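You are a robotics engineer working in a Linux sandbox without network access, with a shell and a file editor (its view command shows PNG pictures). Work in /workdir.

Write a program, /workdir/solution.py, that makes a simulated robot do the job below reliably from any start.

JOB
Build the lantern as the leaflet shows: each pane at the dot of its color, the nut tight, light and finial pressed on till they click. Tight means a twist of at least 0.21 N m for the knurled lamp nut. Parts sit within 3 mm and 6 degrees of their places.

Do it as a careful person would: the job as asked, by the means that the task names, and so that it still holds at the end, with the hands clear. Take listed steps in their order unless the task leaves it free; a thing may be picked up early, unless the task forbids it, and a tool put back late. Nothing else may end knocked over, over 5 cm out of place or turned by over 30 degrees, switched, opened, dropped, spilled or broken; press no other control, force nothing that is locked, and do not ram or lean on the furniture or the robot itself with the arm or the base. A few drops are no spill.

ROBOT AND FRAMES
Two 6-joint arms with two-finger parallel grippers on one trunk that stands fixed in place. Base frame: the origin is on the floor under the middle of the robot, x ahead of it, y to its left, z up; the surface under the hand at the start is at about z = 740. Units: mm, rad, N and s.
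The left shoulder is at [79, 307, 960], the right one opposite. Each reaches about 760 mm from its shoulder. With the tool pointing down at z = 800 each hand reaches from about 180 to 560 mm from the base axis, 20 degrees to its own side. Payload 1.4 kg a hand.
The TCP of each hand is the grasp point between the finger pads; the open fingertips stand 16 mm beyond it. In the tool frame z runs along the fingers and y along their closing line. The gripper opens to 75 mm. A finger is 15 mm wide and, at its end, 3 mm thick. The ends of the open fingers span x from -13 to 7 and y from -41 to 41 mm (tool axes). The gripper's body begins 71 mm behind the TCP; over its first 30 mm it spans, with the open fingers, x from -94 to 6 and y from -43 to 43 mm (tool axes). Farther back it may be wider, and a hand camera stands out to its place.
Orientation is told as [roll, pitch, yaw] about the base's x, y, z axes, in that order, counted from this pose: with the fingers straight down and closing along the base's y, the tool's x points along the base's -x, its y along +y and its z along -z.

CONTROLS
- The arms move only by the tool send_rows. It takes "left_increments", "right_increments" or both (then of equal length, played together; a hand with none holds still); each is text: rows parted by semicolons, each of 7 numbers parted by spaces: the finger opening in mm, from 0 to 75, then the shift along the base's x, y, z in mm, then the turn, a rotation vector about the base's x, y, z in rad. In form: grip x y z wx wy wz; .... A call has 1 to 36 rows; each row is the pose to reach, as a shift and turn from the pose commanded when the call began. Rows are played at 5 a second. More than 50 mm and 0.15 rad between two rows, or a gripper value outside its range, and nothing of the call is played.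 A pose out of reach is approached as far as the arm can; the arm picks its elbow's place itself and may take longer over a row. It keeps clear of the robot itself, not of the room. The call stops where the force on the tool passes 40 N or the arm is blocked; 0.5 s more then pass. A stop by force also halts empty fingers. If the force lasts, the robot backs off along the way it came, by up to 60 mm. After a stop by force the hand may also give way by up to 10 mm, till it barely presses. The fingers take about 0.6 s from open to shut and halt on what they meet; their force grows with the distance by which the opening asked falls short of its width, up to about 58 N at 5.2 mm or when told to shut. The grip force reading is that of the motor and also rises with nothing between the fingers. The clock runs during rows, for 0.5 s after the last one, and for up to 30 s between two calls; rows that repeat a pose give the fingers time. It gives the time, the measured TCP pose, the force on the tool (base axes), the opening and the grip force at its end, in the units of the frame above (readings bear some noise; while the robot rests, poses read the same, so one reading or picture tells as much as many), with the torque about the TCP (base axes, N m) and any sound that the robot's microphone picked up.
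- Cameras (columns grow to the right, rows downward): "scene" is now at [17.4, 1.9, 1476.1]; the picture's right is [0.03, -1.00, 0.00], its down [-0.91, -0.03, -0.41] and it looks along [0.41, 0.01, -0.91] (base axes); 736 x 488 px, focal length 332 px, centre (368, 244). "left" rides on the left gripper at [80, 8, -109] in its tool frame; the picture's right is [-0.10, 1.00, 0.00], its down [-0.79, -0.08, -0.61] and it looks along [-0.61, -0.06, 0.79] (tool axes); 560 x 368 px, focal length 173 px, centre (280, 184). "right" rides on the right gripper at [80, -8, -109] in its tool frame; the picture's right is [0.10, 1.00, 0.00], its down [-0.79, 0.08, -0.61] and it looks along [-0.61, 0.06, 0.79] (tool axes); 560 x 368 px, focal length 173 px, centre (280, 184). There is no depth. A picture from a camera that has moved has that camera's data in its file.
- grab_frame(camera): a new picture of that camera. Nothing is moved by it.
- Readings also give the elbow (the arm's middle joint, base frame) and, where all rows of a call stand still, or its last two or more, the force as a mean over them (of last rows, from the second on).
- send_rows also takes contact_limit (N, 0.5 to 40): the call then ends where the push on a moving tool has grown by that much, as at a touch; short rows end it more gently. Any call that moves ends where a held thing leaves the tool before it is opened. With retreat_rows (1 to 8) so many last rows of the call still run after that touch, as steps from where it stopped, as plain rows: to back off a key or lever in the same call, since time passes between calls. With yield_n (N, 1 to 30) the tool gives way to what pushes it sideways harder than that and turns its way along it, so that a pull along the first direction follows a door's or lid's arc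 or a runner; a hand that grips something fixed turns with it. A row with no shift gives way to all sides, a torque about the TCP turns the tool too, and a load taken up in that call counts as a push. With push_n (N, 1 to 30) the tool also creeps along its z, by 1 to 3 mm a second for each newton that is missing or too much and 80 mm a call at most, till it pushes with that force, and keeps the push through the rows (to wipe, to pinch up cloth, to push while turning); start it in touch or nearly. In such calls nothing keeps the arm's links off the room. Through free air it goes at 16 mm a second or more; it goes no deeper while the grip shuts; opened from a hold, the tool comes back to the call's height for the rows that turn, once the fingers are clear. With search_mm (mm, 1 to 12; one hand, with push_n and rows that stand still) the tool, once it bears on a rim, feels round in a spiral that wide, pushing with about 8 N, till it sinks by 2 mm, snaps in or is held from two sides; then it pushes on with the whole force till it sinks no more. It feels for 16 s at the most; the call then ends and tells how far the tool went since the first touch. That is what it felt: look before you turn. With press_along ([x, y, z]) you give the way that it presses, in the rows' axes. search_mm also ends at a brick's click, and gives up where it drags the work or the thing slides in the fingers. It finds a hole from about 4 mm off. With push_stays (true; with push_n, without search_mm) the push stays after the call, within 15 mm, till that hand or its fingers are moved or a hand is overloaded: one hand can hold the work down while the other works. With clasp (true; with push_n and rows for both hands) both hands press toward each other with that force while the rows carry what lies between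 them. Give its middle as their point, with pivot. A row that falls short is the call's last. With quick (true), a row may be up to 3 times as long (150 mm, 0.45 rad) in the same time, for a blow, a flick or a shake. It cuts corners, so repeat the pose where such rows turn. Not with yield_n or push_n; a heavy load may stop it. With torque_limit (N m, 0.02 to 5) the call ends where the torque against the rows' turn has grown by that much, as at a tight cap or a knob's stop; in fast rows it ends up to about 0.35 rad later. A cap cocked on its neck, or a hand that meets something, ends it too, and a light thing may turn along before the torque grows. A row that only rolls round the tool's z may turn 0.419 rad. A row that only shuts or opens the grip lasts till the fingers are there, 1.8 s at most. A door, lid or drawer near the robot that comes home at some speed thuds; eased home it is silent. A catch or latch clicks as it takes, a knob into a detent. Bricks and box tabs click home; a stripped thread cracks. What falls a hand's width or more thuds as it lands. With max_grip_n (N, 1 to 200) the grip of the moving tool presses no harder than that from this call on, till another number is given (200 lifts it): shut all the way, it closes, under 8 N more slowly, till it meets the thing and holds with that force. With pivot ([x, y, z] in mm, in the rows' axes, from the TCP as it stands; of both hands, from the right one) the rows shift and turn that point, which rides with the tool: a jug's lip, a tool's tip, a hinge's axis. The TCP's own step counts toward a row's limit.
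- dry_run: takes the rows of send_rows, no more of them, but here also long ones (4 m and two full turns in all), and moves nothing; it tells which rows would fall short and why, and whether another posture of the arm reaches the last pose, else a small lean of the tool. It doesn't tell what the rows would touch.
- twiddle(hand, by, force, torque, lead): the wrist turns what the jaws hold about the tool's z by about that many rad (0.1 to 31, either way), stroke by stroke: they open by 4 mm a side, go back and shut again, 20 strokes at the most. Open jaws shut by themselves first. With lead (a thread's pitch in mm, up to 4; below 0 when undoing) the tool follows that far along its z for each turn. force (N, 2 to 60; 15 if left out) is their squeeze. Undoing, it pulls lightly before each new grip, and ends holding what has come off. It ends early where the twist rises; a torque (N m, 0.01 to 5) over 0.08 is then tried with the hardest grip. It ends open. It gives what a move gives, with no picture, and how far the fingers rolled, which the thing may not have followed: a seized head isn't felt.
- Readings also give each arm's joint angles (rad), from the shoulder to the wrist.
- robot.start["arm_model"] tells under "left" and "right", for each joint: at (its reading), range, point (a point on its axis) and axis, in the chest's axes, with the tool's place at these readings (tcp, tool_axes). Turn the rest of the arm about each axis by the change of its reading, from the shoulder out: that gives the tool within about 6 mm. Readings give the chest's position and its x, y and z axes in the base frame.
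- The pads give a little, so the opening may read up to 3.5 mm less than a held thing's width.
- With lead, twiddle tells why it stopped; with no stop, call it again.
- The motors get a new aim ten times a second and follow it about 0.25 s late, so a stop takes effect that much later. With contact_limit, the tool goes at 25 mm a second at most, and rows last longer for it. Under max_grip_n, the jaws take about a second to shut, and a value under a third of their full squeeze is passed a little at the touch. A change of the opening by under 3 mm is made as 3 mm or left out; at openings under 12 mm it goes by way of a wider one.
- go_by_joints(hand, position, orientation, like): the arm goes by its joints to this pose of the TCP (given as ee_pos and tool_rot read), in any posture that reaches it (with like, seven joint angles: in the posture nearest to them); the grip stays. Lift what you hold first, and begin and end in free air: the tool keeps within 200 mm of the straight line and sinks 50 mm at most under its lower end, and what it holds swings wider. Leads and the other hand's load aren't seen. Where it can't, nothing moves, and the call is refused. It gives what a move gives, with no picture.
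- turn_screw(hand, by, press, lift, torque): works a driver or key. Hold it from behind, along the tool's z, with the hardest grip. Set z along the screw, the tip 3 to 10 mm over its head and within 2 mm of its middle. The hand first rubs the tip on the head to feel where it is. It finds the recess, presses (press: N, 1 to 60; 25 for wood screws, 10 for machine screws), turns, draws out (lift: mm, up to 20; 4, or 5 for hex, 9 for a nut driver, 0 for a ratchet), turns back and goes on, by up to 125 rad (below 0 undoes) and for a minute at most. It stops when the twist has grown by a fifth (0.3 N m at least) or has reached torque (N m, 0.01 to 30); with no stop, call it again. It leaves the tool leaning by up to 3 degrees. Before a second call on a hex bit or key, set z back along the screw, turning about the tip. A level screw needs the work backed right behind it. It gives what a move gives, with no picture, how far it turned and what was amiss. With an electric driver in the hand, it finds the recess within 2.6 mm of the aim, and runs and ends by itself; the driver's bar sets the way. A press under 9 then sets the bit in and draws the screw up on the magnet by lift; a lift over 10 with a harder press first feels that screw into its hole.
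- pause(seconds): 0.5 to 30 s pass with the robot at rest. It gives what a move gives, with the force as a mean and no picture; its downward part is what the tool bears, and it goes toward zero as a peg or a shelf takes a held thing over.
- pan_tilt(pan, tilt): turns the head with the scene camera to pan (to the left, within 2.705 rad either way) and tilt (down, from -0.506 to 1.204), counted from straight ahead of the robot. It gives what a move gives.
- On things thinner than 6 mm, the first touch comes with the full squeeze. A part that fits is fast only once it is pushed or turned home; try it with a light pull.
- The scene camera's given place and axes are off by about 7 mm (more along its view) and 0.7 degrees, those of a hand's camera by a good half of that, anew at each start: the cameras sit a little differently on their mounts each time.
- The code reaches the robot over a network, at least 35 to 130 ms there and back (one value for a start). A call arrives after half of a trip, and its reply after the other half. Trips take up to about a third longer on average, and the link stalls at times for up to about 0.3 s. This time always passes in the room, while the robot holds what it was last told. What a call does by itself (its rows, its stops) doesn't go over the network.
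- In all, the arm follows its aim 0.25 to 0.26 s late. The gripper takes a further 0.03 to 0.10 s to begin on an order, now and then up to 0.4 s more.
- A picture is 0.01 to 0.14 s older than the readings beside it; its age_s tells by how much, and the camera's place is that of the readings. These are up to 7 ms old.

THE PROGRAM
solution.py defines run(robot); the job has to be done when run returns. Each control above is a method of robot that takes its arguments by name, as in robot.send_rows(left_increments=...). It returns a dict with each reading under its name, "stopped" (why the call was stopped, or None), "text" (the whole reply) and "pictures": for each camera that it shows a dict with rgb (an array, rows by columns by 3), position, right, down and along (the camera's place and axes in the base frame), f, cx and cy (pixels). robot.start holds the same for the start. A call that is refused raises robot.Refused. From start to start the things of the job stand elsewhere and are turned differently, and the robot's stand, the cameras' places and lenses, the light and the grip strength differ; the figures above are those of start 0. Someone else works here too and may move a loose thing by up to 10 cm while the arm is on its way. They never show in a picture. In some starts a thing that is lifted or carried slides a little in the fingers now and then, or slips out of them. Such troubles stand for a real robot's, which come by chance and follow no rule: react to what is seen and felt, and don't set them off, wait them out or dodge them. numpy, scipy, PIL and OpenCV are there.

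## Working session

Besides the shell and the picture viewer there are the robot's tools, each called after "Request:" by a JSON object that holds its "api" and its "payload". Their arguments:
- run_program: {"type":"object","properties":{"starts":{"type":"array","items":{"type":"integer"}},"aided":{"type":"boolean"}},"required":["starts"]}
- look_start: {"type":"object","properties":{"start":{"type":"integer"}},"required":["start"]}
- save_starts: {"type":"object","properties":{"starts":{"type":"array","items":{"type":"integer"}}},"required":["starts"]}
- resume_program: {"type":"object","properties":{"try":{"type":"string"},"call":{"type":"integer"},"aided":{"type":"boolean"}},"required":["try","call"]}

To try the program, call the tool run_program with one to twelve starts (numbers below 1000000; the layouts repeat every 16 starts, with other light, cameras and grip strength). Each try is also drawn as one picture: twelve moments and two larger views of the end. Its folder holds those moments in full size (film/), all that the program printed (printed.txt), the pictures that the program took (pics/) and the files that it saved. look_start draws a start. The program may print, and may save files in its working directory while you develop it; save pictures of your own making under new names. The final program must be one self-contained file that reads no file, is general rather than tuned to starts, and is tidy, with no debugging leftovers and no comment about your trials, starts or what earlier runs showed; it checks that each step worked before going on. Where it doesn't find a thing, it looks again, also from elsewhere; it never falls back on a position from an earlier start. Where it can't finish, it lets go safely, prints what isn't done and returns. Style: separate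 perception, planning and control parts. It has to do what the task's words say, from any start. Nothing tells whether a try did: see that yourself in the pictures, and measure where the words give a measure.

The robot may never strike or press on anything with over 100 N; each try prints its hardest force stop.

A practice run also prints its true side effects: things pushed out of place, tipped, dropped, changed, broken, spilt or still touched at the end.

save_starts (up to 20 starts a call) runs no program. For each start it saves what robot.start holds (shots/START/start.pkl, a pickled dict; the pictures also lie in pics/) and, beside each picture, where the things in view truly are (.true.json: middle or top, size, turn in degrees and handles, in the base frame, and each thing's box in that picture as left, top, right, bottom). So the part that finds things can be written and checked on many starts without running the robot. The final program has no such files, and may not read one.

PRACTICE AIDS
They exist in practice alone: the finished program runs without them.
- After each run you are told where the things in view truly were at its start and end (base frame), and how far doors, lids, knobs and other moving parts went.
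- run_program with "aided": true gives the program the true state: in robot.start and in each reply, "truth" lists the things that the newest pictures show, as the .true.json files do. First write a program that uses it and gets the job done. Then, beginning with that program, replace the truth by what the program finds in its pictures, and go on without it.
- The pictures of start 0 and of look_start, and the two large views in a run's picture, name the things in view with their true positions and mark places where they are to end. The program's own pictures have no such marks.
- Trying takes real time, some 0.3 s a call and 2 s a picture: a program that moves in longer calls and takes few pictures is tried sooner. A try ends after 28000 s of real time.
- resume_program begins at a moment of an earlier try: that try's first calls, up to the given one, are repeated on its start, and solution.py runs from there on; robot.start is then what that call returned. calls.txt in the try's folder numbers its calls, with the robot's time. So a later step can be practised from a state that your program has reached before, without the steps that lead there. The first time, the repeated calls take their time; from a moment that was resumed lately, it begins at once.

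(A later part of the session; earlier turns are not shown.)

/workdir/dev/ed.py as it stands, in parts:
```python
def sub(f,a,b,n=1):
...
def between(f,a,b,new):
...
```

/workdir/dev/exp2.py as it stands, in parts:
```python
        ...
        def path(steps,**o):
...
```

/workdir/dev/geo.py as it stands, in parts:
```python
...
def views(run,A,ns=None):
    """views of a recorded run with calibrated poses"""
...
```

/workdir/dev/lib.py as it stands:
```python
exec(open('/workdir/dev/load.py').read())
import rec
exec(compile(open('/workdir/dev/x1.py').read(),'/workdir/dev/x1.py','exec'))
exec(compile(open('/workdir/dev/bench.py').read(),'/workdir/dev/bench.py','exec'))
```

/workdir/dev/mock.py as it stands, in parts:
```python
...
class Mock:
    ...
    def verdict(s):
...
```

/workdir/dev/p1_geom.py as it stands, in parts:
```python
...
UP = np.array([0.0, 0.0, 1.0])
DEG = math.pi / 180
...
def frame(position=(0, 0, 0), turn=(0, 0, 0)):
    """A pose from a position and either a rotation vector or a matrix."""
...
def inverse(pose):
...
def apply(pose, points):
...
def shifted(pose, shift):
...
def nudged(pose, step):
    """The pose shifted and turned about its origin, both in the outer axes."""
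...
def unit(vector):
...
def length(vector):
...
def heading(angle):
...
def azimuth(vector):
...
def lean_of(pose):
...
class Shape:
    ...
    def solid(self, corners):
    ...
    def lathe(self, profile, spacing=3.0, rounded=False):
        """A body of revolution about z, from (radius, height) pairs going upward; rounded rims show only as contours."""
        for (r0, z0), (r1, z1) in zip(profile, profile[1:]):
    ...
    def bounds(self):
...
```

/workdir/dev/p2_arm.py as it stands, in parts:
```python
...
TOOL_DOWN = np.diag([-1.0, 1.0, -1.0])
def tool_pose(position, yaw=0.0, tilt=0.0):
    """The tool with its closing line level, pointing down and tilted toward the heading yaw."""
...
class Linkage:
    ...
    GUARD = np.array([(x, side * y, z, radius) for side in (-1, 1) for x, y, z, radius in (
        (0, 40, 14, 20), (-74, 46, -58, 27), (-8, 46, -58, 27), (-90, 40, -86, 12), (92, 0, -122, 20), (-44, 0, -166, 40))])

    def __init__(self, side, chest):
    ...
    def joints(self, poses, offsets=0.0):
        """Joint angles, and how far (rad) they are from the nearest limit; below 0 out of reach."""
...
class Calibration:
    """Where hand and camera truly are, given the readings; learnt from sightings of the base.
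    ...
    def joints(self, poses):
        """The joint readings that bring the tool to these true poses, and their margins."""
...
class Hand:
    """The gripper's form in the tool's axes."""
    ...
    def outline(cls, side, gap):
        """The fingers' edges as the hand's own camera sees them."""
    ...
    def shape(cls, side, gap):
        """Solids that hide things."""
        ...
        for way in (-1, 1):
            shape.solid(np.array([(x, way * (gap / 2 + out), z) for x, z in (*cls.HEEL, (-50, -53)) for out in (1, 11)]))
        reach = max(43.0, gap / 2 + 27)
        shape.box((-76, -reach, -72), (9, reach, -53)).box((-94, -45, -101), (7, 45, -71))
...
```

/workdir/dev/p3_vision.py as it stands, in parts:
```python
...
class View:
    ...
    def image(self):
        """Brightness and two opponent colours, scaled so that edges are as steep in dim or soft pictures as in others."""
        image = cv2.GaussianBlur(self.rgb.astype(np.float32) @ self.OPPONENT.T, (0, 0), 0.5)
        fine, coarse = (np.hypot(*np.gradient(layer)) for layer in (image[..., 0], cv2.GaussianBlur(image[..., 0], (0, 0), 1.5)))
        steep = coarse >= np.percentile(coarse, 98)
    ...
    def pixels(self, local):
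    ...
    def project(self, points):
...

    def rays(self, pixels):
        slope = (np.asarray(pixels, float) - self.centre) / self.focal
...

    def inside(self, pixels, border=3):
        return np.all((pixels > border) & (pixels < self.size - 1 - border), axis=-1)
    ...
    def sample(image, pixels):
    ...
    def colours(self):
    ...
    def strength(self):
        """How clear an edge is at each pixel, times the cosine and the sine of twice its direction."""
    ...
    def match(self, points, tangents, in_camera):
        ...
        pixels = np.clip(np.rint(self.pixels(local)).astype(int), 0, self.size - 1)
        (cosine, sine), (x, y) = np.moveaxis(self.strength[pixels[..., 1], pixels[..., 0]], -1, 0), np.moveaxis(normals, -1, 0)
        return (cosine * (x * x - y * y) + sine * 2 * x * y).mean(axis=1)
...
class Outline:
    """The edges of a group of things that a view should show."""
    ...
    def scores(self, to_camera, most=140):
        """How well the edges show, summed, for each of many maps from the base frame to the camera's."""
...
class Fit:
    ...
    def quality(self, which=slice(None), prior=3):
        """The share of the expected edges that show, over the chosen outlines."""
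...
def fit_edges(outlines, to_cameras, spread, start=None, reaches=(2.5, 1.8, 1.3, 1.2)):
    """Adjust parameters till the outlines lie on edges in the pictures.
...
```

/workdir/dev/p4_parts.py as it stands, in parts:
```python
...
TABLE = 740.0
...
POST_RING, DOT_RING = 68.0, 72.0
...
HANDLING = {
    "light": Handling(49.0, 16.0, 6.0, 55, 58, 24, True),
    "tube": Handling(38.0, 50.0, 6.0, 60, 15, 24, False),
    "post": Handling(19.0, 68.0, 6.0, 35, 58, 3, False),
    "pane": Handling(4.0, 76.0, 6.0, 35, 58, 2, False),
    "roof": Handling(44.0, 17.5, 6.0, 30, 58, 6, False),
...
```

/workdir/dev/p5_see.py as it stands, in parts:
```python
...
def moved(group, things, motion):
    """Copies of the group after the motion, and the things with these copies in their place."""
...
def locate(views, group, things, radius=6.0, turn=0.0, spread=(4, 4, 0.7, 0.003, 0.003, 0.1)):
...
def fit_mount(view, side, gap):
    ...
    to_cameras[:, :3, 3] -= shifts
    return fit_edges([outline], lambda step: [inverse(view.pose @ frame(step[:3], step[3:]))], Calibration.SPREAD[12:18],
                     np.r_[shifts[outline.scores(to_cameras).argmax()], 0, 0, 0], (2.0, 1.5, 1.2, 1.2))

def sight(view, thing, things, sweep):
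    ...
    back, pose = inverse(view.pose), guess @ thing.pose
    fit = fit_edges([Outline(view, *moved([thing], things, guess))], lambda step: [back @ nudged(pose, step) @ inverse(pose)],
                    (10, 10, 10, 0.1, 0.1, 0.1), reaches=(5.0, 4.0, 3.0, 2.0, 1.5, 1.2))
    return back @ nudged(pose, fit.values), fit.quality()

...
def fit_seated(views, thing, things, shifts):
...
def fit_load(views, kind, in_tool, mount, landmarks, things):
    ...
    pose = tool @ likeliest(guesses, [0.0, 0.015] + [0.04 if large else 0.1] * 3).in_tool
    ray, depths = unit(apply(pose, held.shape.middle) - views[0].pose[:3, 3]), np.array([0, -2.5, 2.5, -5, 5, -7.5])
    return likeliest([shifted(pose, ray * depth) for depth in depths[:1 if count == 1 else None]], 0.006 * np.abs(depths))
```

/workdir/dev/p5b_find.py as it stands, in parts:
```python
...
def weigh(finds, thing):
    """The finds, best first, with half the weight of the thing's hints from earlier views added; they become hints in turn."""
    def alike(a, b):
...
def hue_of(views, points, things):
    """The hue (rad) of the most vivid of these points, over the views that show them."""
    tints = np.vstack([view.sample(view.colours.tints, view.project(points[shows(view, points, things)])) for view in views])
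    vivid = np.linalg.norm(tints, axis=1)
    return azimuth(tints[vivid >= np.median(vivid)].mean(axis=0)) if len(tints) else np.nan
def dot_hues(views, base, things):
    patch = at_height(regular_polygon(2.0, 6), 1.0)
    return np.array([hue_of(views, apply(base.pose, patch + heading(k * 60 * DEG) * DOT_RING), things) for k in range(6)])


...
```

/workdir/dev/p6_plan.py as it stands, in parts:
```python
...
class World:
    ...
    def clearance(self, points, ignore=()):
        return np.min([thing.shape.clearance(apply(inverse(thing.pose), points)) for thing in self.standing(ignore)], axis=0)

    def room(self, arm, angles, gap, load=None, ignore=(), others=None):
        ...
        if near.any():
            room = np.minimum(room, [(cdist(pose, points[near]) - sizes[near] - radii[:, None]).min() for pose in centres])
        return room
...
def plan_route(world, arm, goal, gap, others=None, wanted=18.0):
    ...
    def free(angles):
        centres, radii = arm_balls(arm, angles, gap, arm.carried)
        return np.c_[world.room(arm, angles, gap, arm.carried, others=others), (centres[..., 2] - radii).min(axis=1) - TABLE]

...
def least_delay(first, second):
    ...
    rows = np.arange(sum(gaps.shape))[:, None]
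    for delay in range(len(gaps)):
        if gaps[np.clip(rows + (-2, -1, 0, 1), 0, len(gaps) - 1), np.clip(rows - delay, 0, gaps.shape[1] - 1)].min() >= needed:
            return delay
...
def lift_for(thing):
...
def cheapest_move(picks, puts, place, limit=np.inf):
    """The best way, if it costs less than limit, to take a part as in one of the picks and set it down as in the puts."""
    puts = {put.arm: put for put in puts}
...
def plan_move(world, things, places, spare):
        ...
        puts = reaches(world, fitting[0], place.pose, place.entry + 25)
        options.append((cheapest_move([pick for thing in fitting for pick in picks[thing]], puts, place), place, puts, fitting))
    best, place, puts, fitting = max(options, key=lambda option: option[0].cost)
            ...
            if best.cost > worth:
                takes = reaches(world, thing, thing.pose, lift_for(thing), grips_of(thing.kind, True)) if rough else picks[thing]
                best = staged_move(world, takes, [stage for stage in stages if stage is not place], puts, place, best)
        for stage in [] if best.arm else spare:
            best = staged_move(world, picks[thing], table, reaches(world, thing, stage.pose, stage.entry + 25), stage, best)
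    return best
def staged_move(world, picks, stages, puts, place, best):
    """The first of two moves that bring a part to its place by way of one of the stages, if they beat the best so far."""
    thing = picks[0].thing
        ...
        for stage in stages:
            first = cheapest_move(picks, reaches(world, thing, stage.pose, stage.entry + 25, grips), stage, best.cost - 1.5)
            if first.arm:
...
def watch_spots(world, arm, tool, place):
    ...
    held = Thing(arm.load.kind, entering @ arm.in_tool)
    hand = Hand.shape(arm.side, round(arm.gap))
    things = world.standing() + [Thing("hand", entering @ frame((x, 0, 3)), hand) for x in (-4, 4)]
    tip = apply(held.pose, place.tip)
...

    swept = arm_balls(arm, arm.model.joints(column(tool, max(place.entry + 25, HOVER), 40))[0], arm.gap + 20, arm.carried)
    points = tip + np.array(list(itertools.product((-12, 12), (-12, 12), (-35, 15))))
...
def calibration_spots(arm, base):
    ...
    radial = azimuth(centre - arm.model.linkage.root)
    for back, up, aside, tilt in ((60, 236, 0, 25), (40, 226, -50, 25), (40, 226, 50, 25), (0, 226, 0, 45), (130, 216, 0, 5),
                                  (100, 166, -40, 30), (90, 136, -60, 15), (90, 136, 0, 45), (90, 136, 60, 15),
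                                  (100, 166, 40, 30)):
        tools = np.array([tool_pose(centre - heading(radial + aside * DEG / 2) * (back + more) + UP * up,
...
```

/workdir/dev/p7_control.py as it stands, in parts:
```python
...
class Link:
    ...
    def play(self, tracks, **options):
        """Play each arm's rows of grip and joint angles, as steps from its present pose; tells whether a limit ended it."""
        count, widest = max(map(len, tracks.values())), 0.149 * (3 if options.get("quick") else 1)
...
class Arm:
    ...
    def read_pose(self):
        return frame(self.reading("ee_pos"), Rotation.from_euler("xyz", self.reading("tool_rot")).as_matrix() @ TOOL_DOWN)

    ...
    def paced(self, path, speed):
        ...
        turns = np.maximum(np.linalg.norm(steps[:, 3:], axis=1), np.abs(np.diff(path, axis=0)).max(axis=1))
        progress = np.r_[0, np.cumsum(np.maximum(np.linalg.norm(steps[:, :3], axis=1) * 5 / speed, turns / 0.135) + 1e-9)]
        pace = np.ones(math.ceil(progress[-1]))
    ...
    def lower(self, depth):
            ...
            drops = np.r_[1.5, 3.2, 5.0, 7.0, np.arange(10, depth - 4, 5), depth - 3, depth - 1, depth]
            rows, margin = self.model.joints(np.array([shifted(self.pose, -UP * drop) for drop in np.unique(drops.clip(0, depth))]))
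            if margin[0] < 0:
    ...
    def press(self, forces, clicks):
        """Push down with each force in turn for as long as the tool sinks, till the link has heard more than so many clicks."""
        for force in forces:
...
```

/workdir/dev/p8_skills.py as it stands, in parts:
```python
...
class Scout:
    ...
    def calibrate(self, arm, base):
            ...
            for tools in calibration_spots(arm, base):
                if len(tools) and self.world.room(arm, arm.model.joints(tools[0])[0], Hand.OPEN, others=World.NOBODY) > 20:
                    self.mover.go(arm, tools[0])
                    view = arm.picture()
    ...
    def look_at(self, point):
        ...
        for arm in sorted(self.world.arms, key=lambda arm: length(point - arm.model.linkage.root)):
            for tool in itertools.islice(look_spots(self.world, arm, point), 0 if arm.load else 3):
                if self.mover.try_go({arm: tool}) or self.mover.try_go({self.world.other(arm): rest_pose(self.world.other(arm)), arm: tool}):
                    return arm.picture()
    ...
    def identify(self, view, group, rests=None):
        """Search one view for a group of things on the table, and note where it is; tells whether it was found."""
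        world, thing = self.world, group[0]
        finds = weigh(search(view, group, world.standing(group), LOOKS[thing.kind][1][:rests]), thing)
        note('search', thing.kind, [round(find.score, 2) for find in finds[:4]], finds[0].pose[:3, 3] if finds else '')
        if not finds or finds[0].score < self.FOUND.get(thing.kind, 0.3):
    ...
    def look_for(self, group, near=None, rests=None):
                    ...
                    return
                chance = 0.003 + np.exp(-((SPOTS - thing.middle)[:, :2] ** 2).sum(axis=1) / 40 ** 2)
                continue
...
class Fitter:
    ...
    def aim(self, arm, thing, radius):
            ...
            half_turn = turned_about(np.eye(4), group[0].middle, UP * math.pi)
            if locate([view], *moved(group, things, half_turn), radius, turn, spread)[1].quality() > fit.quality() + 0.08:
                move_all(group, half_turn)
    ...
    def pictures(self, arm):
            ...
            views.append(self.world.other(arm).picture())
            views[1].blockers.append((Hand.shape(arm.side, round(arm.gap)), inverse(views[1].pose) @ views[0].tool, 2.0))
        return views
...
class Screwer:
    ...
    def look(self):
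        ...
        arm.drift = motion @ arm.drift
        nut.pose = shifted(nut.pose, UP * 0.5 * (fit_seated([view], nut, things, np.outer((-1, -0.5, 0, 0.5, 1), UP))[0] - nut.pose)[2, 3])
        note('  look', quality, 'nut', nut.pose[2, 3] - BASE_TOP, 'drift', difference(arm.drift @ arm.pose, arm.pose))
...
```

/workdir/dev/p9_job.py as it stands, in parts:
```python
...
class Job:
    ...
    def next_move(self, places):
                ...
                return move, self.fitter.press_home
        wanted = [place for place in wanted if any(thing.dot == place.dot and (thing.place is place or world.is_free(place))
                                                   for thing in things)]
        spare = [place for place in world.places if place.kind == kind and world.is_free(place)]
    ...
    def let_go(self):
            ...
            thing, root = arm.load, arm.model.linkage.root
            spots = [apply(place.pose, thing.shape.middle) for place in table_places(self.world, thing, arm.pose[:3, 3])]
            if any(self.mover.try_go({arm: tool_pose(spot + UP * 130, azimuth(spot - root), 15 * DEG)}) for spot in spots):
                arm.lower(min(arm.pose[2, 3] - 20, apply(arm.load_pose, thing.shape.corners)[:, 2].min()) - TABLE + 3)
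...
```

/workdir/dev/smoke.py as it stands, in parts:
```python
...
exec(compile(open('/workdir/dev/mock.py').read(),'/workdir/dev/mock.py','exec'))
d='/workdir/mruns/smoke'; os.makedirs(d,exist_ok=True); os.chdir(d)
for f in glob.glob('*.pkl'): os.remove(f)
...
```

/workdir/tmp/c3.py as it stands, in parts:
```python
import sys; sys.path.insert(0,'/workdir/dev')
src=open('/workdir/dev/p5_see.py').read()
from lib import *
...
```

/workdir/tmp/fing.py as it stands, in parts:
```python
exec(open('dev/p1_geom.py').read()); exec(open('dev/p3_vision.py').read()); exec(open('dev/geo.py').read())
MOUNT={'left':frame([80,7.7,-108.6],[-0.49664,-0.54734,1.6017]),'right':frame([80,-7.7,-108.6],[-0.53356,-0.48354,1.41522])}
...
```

```bash
cd /workdir; PYTHONPATH=dev python - <<'EOF'
from ed import *
sub('p1_geom.py','''"""A body of revolution about z, from (radius, height) pairs going upward; rounded rims show only as contours."""''',
 '''"""A body of revolution about z, from (radius, height) pairs going up; rounded rims show only as contours."""''')
sub('p2_arm.py','''        (0, 40, 14, 20), (-74, 46, -58, 27), (-8, 46, -58, 27), (-90, 40, -86, 12), (92, 0, -122, 20), (-44, 0, -166, 40))])''',
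'''        (0, 40, 14, 20), (-74, 46, -58, 27), (-8, 46, -58, 27),
        (-90, 40, -86, 12), (92, 0, -122, 20), (-44, 0, -166, 40))])''')
sub('p2_arm.py','''            shape.solid(np.array([(x, way * (gap / 2 + out), z) for x, z in (*cls.HEEL, (-50, -53)) for out in (1, 11)]))''',
'''            shape.solid(np.array([(x, way * (gap / 2 + out), z)
                                  for x, z in (*cls.HEEL, (-50, -53)) for out in (1, 11)]))''')
f='p3_vision.py'
sub(f,'''"""Brightness and two opponent colours, scaled so that edges are as steep in dim or soft pictures as in others."""''',
 '''"""Brightness and two opponent colours, scaled so that edges are alike in dim, soft and clear pictures."""''')
sub(f,'''        fine, coarse = (np.hypot(*np.gradient(layer)) for layer in (image[..., 0], cv2.GaussianBlur(image[..., 0], (0, 0), 1.5)))''',
'''        grey = image[..., 0]
        fine, coarse = (np.hypot(*np.gradient(layer)) for layer in (grey, cv2.GaussianBlur(grey, (0, 0), 1.5)))''')
sub(f,'''        (cosine, sine), (x, y) = np.moveaxis(self.strength[pixels[..., 1], pixels[..., 0]], -1, 0), np.moveaxis(normals, -1, 0)''',
'''        cosine, sine = np.moveaxis(self.strength[pixels[..., 1], pixels[..., 0]], -1, 0)
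        x, y = np.moveaxis(normals, -1, 0)''')
between(f,'    def rays(self, pixels):','    def inside(self','')
f='p5_see.py'
sub(f,'''    return fit_edges([outline], lambda step: [inverse(view.pose @ frame(step[:3], step[3:]))], Calibration.SPREAD[12:18],
                     np.r_[shifts[outline.scores(to_cameras).argmax()], 0, 0, 0], (2.0, 1.5, 1.2, 1.2))''',
'''    guess = np.r_[shifts[outline.scores(to_cameras).argmax()], 0, 0, 0]
    return fit_edges([outline], lambda step: [inverse(view.pose @ frame(step[:3], step[3:]))],
                     Calibration.SPREAD[12:18], guess, (2.0, 1.5, 1.2, 1.2))''')
sub(f,'''    fit = fit_edges([Outline(view, *moved([thing], things, guess))], lambda step: [back @ nudged(pose, step) @ inverse(pose)],
''','''    fit = fit_edges([Outline(view, *moved([thing], things, guess))],
                    lambda step: [back @ nudged(pose, step) @ inverse(pose)],
''')
sub(f,'''    ray, depths = unit(apply(pose, held.shape.middle) - views[0].pose[:3, 3]), np.array([0, -2.5, 2.5, -5, 5, -7.5])
    return likeliest([shifted(pose, ray * depth) for depth in depths[:1 if count == 1 else None]], 0.006 * np.abs(depths))''',
'''    ray = unit(apply(pose, held.shape.middle) - views[0].pose[:3, 3])
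    depths = [0, -2.5, 2.5, -5, 5, -7.5] if count > 1 else [0]
    return likeliest([shifted(pose, ray * depth) for depth in depths], 0.006 * np.abs(depths))''')
f='p5b_find.py'
sub(f,'''"""The finds, best first, with half the weight of the thing's hints from earlier views added; they become hints in turn."""''',
 '''"""The finds, best first, with half the weight of the hints from earlier views added; they become hints too."""''')
sub(f,'''    tints = np.vstack([view.sample(view.colours.tints, view.project(points[shows(view, points, things)])) for view in views])''',
'''    tints = np.vstack([view.sample(view.colours.tints, view.project(points[shows(view, points, things)]))
                       for view in views])''')
sub(f,'''    return np.array([hue_of(views, apply(base.pose, patch + heading(k * 60 * DEG) * DOT_RING), things) for k in range(6)])''',
'''    return np.array([hue_of(views, apply(base.pose, patch + heading(k * 60 * DEG) * DOT_RING), things)
                     for k in range(6)])''')
f='p6_plan.py'
sub(f,'''        return np.min([thing.shape.clearance(apply(inverse(thing.pose), points)) for thing in self.standing(ignore)], axis=0)''',
'''        return np.min([thing.shape.clearance(apply(inverse(thing.pose), points))
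                       for thing in self.standing(ignore)], axis=0)''')
sub(f,'''            room = np.minimum(room, [(cdist(pose, points[near]) - sizes[near] - radii[:, None]).min() for pose in centres])''',
'''            between = [(cdist(pose, points[near]) - sizes[near] - radii[:, None]).min() for pose in centres]
            room = np.minimum(room, between)''')
sub(f,'''        return np.c_[world.room(arm, angles, gap, arm.carried, others=others), (centres[..., 2] - radii).min(axis=1) - TABLE]''',
'''        heights = (centres[..., 2] - radii).min(axis=1) - TABLE
        return np.c_[world.room(arm, angles, gap, arm.carried, others=others), heights]''')
sub(f,'''    for delay in range(len(gaps)):
        if gaps[np.clip(rows + (-2, -1, 0, 1), 0, len(gaps) - 1), np.clip(rows - delay, 0, gaps.shape[1] - 1)].min() >= needed:''',
'''    leading = np.clip(rows + (-2, -1, 0, 1), 0, len(gaps) - 1)
    for delay in range(len(gaps)):
        if gaps[leading, np.clip(rows - delay, 0, gaps.shape[1] - 1)].min() >= needed:''')
sub(f,'''"""The best way, if it costs less than limit, to take a part as in one of the picks and set it down as in the puts."""''',
 '''"""The best way, if it costs less than limit, to take a part as in one of the picks and set it as in the puts."""''')
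sub(f,'''        options.append((cheapest_move([pick for thing in fitting for pick in picks[thing]], puts, place), place, puts, fitting))''',
'''        direct = cheapest_move([pick for thing in fitting for pick in picks[thing]], puts, place)
        options.append((direct, place, puts, fitting))''')
sub(f,'''                takes = reaches(world, thing, thing.pose, lift_for(thing), grips_of(thing.kind, True)) if rough else picks[thing]
''','''                takes = picks[thing] if not rough else \\
                    reaches(world, thing, thing.pose, lift_for(thing), grips_of(thing.kind, True))
''')
sub(f,'''            best = staged_move(world, picks[thing], table, reaches(world, thing, stage.pose, stage.entry + 25), stage, best)''',
'''            spare_puts = reaches(world, thing, stage.pose, stage.entry + 25)
            best = staged_move(world, picks[thing], table, spare_puts, stage, best)''')
sub(f,'''"""The first of two moves that bring a part to its place by way of one of the stages, if they beat the best so far."""''',
 '''"""The first of two moves that bring a part to its place by way of a stage, if they beat the best so far."""''')
sub(f,'''            first = cheapest_move(picks, reaches(world, thing, stage.pose, stage.entry + 25, grips), stage, best.cost - 1.5)''',
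'''            stage_puts = reaches(world, thing, stage.pose, stage.entry + 25, grips)
            first = cheapest_move(picks, stage_puts, stage, best.cost - 1.5)''')
sub(f,'''    swept = arm_balls(arm, arm.model.joints(column(tool, max(place.entry + 25, HOVER), 40))[0], arm.gap + 20, arm.carried)''',
'''    way_down = arm.model.joints(column(tool, max(place.entry + 25, HOVER), 40))[0]
    swept = arm_balls(arm, way_down, arm.gap + 20, arm.carried)''')
sub(f,'''((60, 236, 0, 25), (40, 226, -50, 25), (40, 226, 50, 25), (0, 226, 0, 45), (130, 216, 0, 5),
                                  (100, 166, -40, 30), (90, 136, -60, 15), (90, 136, 0, 45), (90, 136, 60, 15),
                                  (100, 166, 40, 30)):''','''((60, 236, 0, 25), (40, 226, -50, 25), (40, 226, 50, 25), (0, 226, 0, 45),
                                  (130, 216, 0, 5), (100, 166, -40, 30), (90, 136, -60, 15), (90, 136, 0, 45),
                                  (90, 136, 60, 15), (100, 166, 40, 30)):''')
f='p7_control.py'
sub(f,'''"""Play each arm's rows of grip and joint angles, as steps from its present pose; tells whether a limit ended it."""''',
 '''"""Play each arm's rows of grip and joint angles as steps from where it is; tells whether a limit ended it."""''')
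sub(f,'''        return frame(self.reading("ee_pos"), Rotation.from_euler("xyz", self.reading("tool_rot")).as_matrix() @ TOOL_DOWN)''',
'''        turn = Rotation.from_euler("xyz", self.reading("tool_rot")).as_matrix()
        return frame(self.reading("ee_pos"), turn @ TOOL_DOWN)''')
sub(f,'''        progress = np.r_[0, np.cumsum(np.maximum(np.linalg.norm(steps[:, :3], axis=1) * 5 / speed, turns / 0.135) + 1e-9)]''',
'''        rows_needed = np.maximum(np.linalg.norm(steps[:, :3], axis=1) * 5 / speed, turns / 0.135)
        progress = np.r_[0, np.cumsum(rows_needed + 1e-9)]''')
sub(f,'''            rows, margin = self.model.joints(np.array([shifted(self.pose, -UP * drop) for drop in np.unique(drops.clip(0, depth))]))''',
'''            poses = [shifted(self.pose, -UP * drop) for drop in np.unique(drops.clip(0, depth))]
            rows, margin = self.model.joints(np.array(poses))''')
sub(f,'''"""Push down with each force in turn for as long as the tool sinks, till the link has heard more than so many clicks."""''',
 '''"""Push down with each force in turn while the tool sinks, till more than so many clicks have been heard."""''')
f='p8_skills.py'
sub(f,'''                if len(tools) and self.world.room(arm, arm.model.joints(tools[0])[0], Hand.OPEN, others=World.NOBODY) > 20:''',
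'''                if len(tools) and self.world.room(arm, arm.model.joints(tools[0])[0], Hand.OPEN,
                                                  others=World.NOBODY) > 20:''')
sub(f,'''            for tool in itertools.islice(look_spots(self.world, arm, point), 0 if arm.load else 3):
                if self.mover.try_go({arm: tool}) or self.mover.try_go({self.world.other(arm): rest_pose(self.world.other(arm)), arm: tool}):''',
'''            other = self.world.other(arm)
            for tool in itertools.islice(look_spots(self.world, arm, point), 0 if arm.load else 3):
                if self.mover.try_go({arm: tool}) or self.mover.try_go({other: rest_pose(other), arm: tool}):''')
sub(f,'''        world, thing = self.world, group[0]
        chance = np.ones(len(SPOTS)) if near is None else 0.003 + np.exp(-((SPOTS - near)[:, :2] ** 2).sum(axis=1) / 90 ** 2)
''','''        def around(point, spread):
            return 0.003 + np.exp(-((SPOTS - point)[:, :2] ** 2).sum(axis=1) / spread ** 2)

        world, thing = self.world, group[0]
        chance = np.ones(len(SPOTS)) if near is None else around(near, 90)
''')
sub(f,'''chance = 0.003 + np.exp(-((SPOTS - thing.middle)[:, :2] ** 2).sum(axis=1) / 40 ** 2)''','''chance = around(thing.middle, 40)''')
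sub(f,'''            if locate([view], *moved(group, things, half_turn), radius, turn, spread)[1].quality() > fit.quality() + 0.08:''',
'''            _, other_fit = locate([view], *moved(group, things, half_turn), radius, turn, spread)
            if other_fit.quality() > fit.quality() + 0.08:''')
sub(f,'''            views[1].blockers.append((Hand.shape(arm.side, round(arm.gap)), inverse(views[1].pose) @ views[0].tool, 2.0))''',
'''            hand = Hand.shape(arm.side, round(arm.gap))
            views[1].blockers.append((hand, inverse(views[1].pose) @ views[0].tool, 2.0))''')
sub(f,'''        return move.place.carrier and -self.PAST < offset[2] < move.place.safe and lean_of(move.arm.load_pose) < 14 * DEG \\
            and length(offset[:2]) < max(8.5, move.thing.shape.bounds[1][1])''',
'''        return move.place.carrier and -self.PAST < offset[2] < move.place.safe \\
            and length(offset[:2]) < max(8.5, move.thing.shape.bounds[1][1]) and lean_of(move.arm.load_pose) < 14 * DEG''')
sub(f,'''        nut.pose = shifted(nut.pose, UP * 0.5 * (fit_seated([view], nut, things, np.outer((-1, -0.5, 0, 0.5, 1), UP))[0] - nut.pose)[2, 3])''',
'''        seen, _ = fit_seated([view], nut, things, np.outer((-1, -0.5, 0, 0.5, 1), UP))
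        nut.pose = shifted(nut.pose, UP * 0.5 * (seen - nut.pose)[2, 3])''')
f='p9_job.py'
sub(f,'''            if thing.dot == thing.place.dot and thing.presses < 1 + HANDLING[kind].clicks \\
                    and (thing.pose - thing.place.pose)[2, 3] < thing.place.safe and (move := plan_press(world, thing)).arm:
''','''            entered = thing.dot == thing.place.dot and (thing.pose - thing.place.pose)[2, 3] < thing.place.safe
            if entered and thing.presses < 1 + HANDLING[kind].clicks and (move := plan_press(world, thing)).arm:
''')
sub(f,'''        wanted = [place for place in wanted if any(thing.dot == place.dot and (thing.place is place or world.is_free(place))
                                                   for thing in things)]''','''        wanted = [place for place in wanted
                  if any(thing.dot == place.dot and (thing.place is place or world.is_free(place)) for thing in things)]''')
sub(f,'''            spots = [apply(place.pose, thing.shape.middle) for place in table_places(self.world, thing, arm.pose[:3, 3])]
            if any(self.mover.try_go({arm: tool_pose(spot + UP * 130, azimuth(spot - root), 15 * DEG)}) for spot in spots):''',
'''            spots = [place.pose[:3, 3] + UP * 130 for place in table_places(self.world, thing, arm.pose[:3, 3])]
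            if any(self.mover.try_go({arm: tool_pose(spot, azimuth(spot - root), 15 * DEG)}) for spot in spots):''')
EOF
grep -n "on_plane\|\.rays(" dev/*.py | cut -c1-100; python dev/build.py final; python dev/lint.py; sed -n 112,145p dev/p9_job.py; sed -n 1,60p dev/mrun.py
```

```text
2665 lines
attrs never read set()
{120: 0, 125: 0, 130: 0, 135: 0}
['open(', 'note', 'open(', 'open(', 'open(']
        self.move = NO_MOVE._replace(arm=screwer.arm)
        screwer.screw_home()
        self.nut_tight = True

    def finish(self):
        """Let go of whatever is held, take the hands away, and say what is not done."""
        undone = [place.kind for places in self.steps for place in places if not self.world.is_filled(place)]
        undone += ["tightening the nut"] * (not self.nut_tight) if self.steps else ["everything"]
        for ending in (self.draw_back, self.let_go, self.mover.rest) if undone else (self.mover.rest,):
            try:
                ending()
            except Trouble as trouble:
                print(f"trouble: {trouble}")
        print("not done: " + ", ".join(undone) if undone else "the lantern is built")

    def let_go(self):
        """Take what is held over bare table, lower it, whichever way up, till it touches, and open the hand."""
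        for arm in (arm for arm in self.world.arms if arm.load):
            thing, root = arm.load, arm.model.linkage.root
            spots = [place.pose[:3, 3] + UP * 130 for place in table_places(self.world, thing, arm.pose[:3, 3])]
            if any(self.mover.try_go({arm: tool_pose(spot, azimuth(spot - root), 15 * DEG)}) for spot in spots):
                arm.lower(min(arm.pose[2, 3] - 20, apply(arm.load_pose, thing.shape.corners)[:, 2].min()) - TABLE + 3)
            else:
                arm.lower(arm.pose[2, 3] - TABLE)
            thing.pose, thing.sure = arm.load_pose, False
            arm.open(arm.gap + 16)
            arm.rise(2 * HOVER)


def run(robot):
    job = Job(robot)
    try:
        job.prepare()
        job.build()
import sys,os; sys.path.insert(0,'/workdir/dev')
os.environ['OMP_NUM_THREADS']=os.environ['OPENBLAS_NUM_THREADS']='1'
from lib import *
exec(compile(open('/workdir/dev/mock.py').read(),'/workdir/dev/mock.py','exec'))
import lib,contextlib
lib.note=note
EV={}
exec(open('/workdir/dev/events.py').read())
mode=sys.argv[1]; Job.PATIENCE=int(os.environ.get("PAT",Job.PATIENCE))
for lay in sys.argv[2:]:
    lay,seed=(list(map(int,lay.split(':')))+[0])[:2]
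    d=f'/workdir/mruns/{mode}{lay:02d}_{seed}'; os.makedirs(d,exist_ok=True); os.chdir(d); t0=time.time()
    for f in glob.glob('*.png')+glob.glob('*.pkl'): os.remove(f)
    m=Mock(lay,seed,EV[mode](lay,seed),d if os.environ.get('PICS') else None); r=begin(m); r.f=open(os.devnull,'wb')
    with open('printed.txt','w') as f, contextlib.redirect_stdout(f):
        try: job=Job(r); job.prepare(); job.build(); job.finish()
        except Exception: print(' '.join(traceback.format_exc().splitlines()[-4:]))
    print(lay,m.verdict(),'wall %.0f'%(time.time()-t0),[l.strip() for l in open('printed.txt') if not l.startswith('done')],flush=True)
```

```bash
cd /workdir; cat dev/events.py | head -40; grep -n "def " dev/mock.py; cat > tmp/t_letgo.py <<'EOF'
import sys,os; sys.path.insert(0,'/workdir/dev')
os.environ['OMP_NUM_THREADS']=os.environ['OPENBLAS_NUM_THREADS']='1'
from lib import *
exec(compile(open('/workdir/dev/mock.py').read(),'/workdir/dev/mock.py','exec'))
import lib
lib.note=note
mode,lay=sys.argv[1],int(sys.argv[2])
d=f'/workdir/mruns/lg{mode}{lay}'; os.makedirs(d,exist_ok=True); os.chdir(d)
seen=set(); ins=Fitter.insert
def insert(self,move,spots):
    k=move.thing.kind
    if k not in seen and k in ('light','tube','post','pane','cap','bead','finial'):
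        seen.add(k); raise Trouble('forced '+k)
    return ins(self,move,spots)
Fitter.insert=insert
if mode=='drop': Job.put_aside=lambda self,arm: self.let_go()
m=Mock(lay,0); r=begin(m); r.f=open(os.devnull,'wb')
job=Job(r)
try: job.prepare(); job.build()
except Exception: print(traceback.format_exc()[-600:])
job.finish(); print(m.verdict())
EOF
python tmp/t_letgo.py drop 3 > tmp/lg1.txt 2>&1 & python tmp/t_letgo.py aside 15 > tmp/lg2.txt 2>&1; wait; cat tmp/lg1.txt; echo; cat tmp/lg2.txt
```

```text
EV['n']=lambda lay,seed:None
5:def _hull(c): return np.unique(ConvexHull(c).equations.round(5),axis=0),c
6:def _disc(c,r,z,n=16,phase=0): return _hull(np.vstack([at_height(regular_polygon(r,n,phase,c),z+d) for d in(-.08,.08)]))
8:def _solids(shape,kind):
21:def render(cam,f,w,h,items,rng,S=1.5):
50:    def __init__(s,lay,seed=0,events=None,out=None):
64:    def say(s,*a):
66:    def tool(s,a): return a.model.tool(a.angles)
67:    def picture(s,c):
76:    def enter(s):
79:    def reply(s,stopped=None,text=''):
85:    def grab_frame(s,camera):
87:    def pause(s,seconds):
89:    def pan_tilt(s,pan,tilt):
91:    def place_of(s,t,P,reach=7):
97:    def support(s,a,T,search,force):
112:    def grip(s,a,g):
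134:    def drop(s,t,scatter=0):
153:    def send_rows(s,left_increments=None,right_increments=None,push_n=None,press_along=None,search_mm=None,torque_limit=None,quick=False,max_grip_n=None,contact_limit=None,yield_n=None):
197:    def verdict(s):
trouble: forced light
trouble: the light is nowhere to be seen
trouble: the light is not where it was
trouble: the light is nowhere to be seen
trouble: the light is not where it was
trouble: the light is nowhere to be seen
Traceback (most recent call last):
  File "/workdir/tmp/t_letgo.py", line 19, in <module>
    try: job.prepare(); job.build()
                        ~~~~~~~~~^^
  File "/workdir/dev/p9_job.py", line 28, in build
    self.persist(self.fill, places, count)
    ~~~~~~~~~~~~^^^^^^^^^^^^^^^^^^^^^^^^^^
  File "/workdir/dev/p9_job.py", line 44, in persist
    raise Trouble("too many troubles at one step")
lib.Trouble: too many troubles at one step

trouble: the light is nowhere to be seen
not done: light, tube, post, post, post, post, post, post, pane, pane, pane, pane, pane, pane, roof, cap, nut, bead, finial, tightening the nut
missing ['light', 'tube', 'post', 'post', 'post', 'post', 'post', 'post', 'pane', 'pane', 'pane', 'pane', 'pane', 'pane', 'roof', 'cap', 'nut', 'bead', 'finial'] tq 0.00 clock 353 cpu 23 calls 186 pics 85 problems 0 []

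trouble: forced light
done: light
trouble: forced tube
done: tube
trouble: forced post
done: post
trouble: forced pane
done: pane
done: roof
trouble: forced cap
done: cap
done: nut
trouble: forced bead
done: bead
trouble: forced finial
done: finial
the lantern is built
missing [] tq 0.30 clock 1319 cpu 148 calls 641 pics 245 problems 0 []
```

```bash
cd /workdir; python dev/build.py final; python dev/smoke.py 15 & (mkdir -p mruns/s2; sed 's#mruns/smoke#mruns/s2#' dev/smoke.py > tmp/smoke2.py; python tmp/smoke2.py 2); wait
```

```text
2665 lines
done: light
done: tube
done: post
done: pane
done: roof
done: cap
done: nut
done: bead
done: finial
the lantern is built
missing [] tq 0.30 clock 966 cpu 79 calls 505 pics 204 problems 1 ['collision left -1.6 thing 1 [410. -26. 883.]']
done: light
done: tube
done: post
done: pane
done: roof
done: cap
done: nut
done: bead
done: finial
the lantern is built
missing [] tq 0.31 clock 959 cpu 80 calls 507 pics 211 problems 0 []
```

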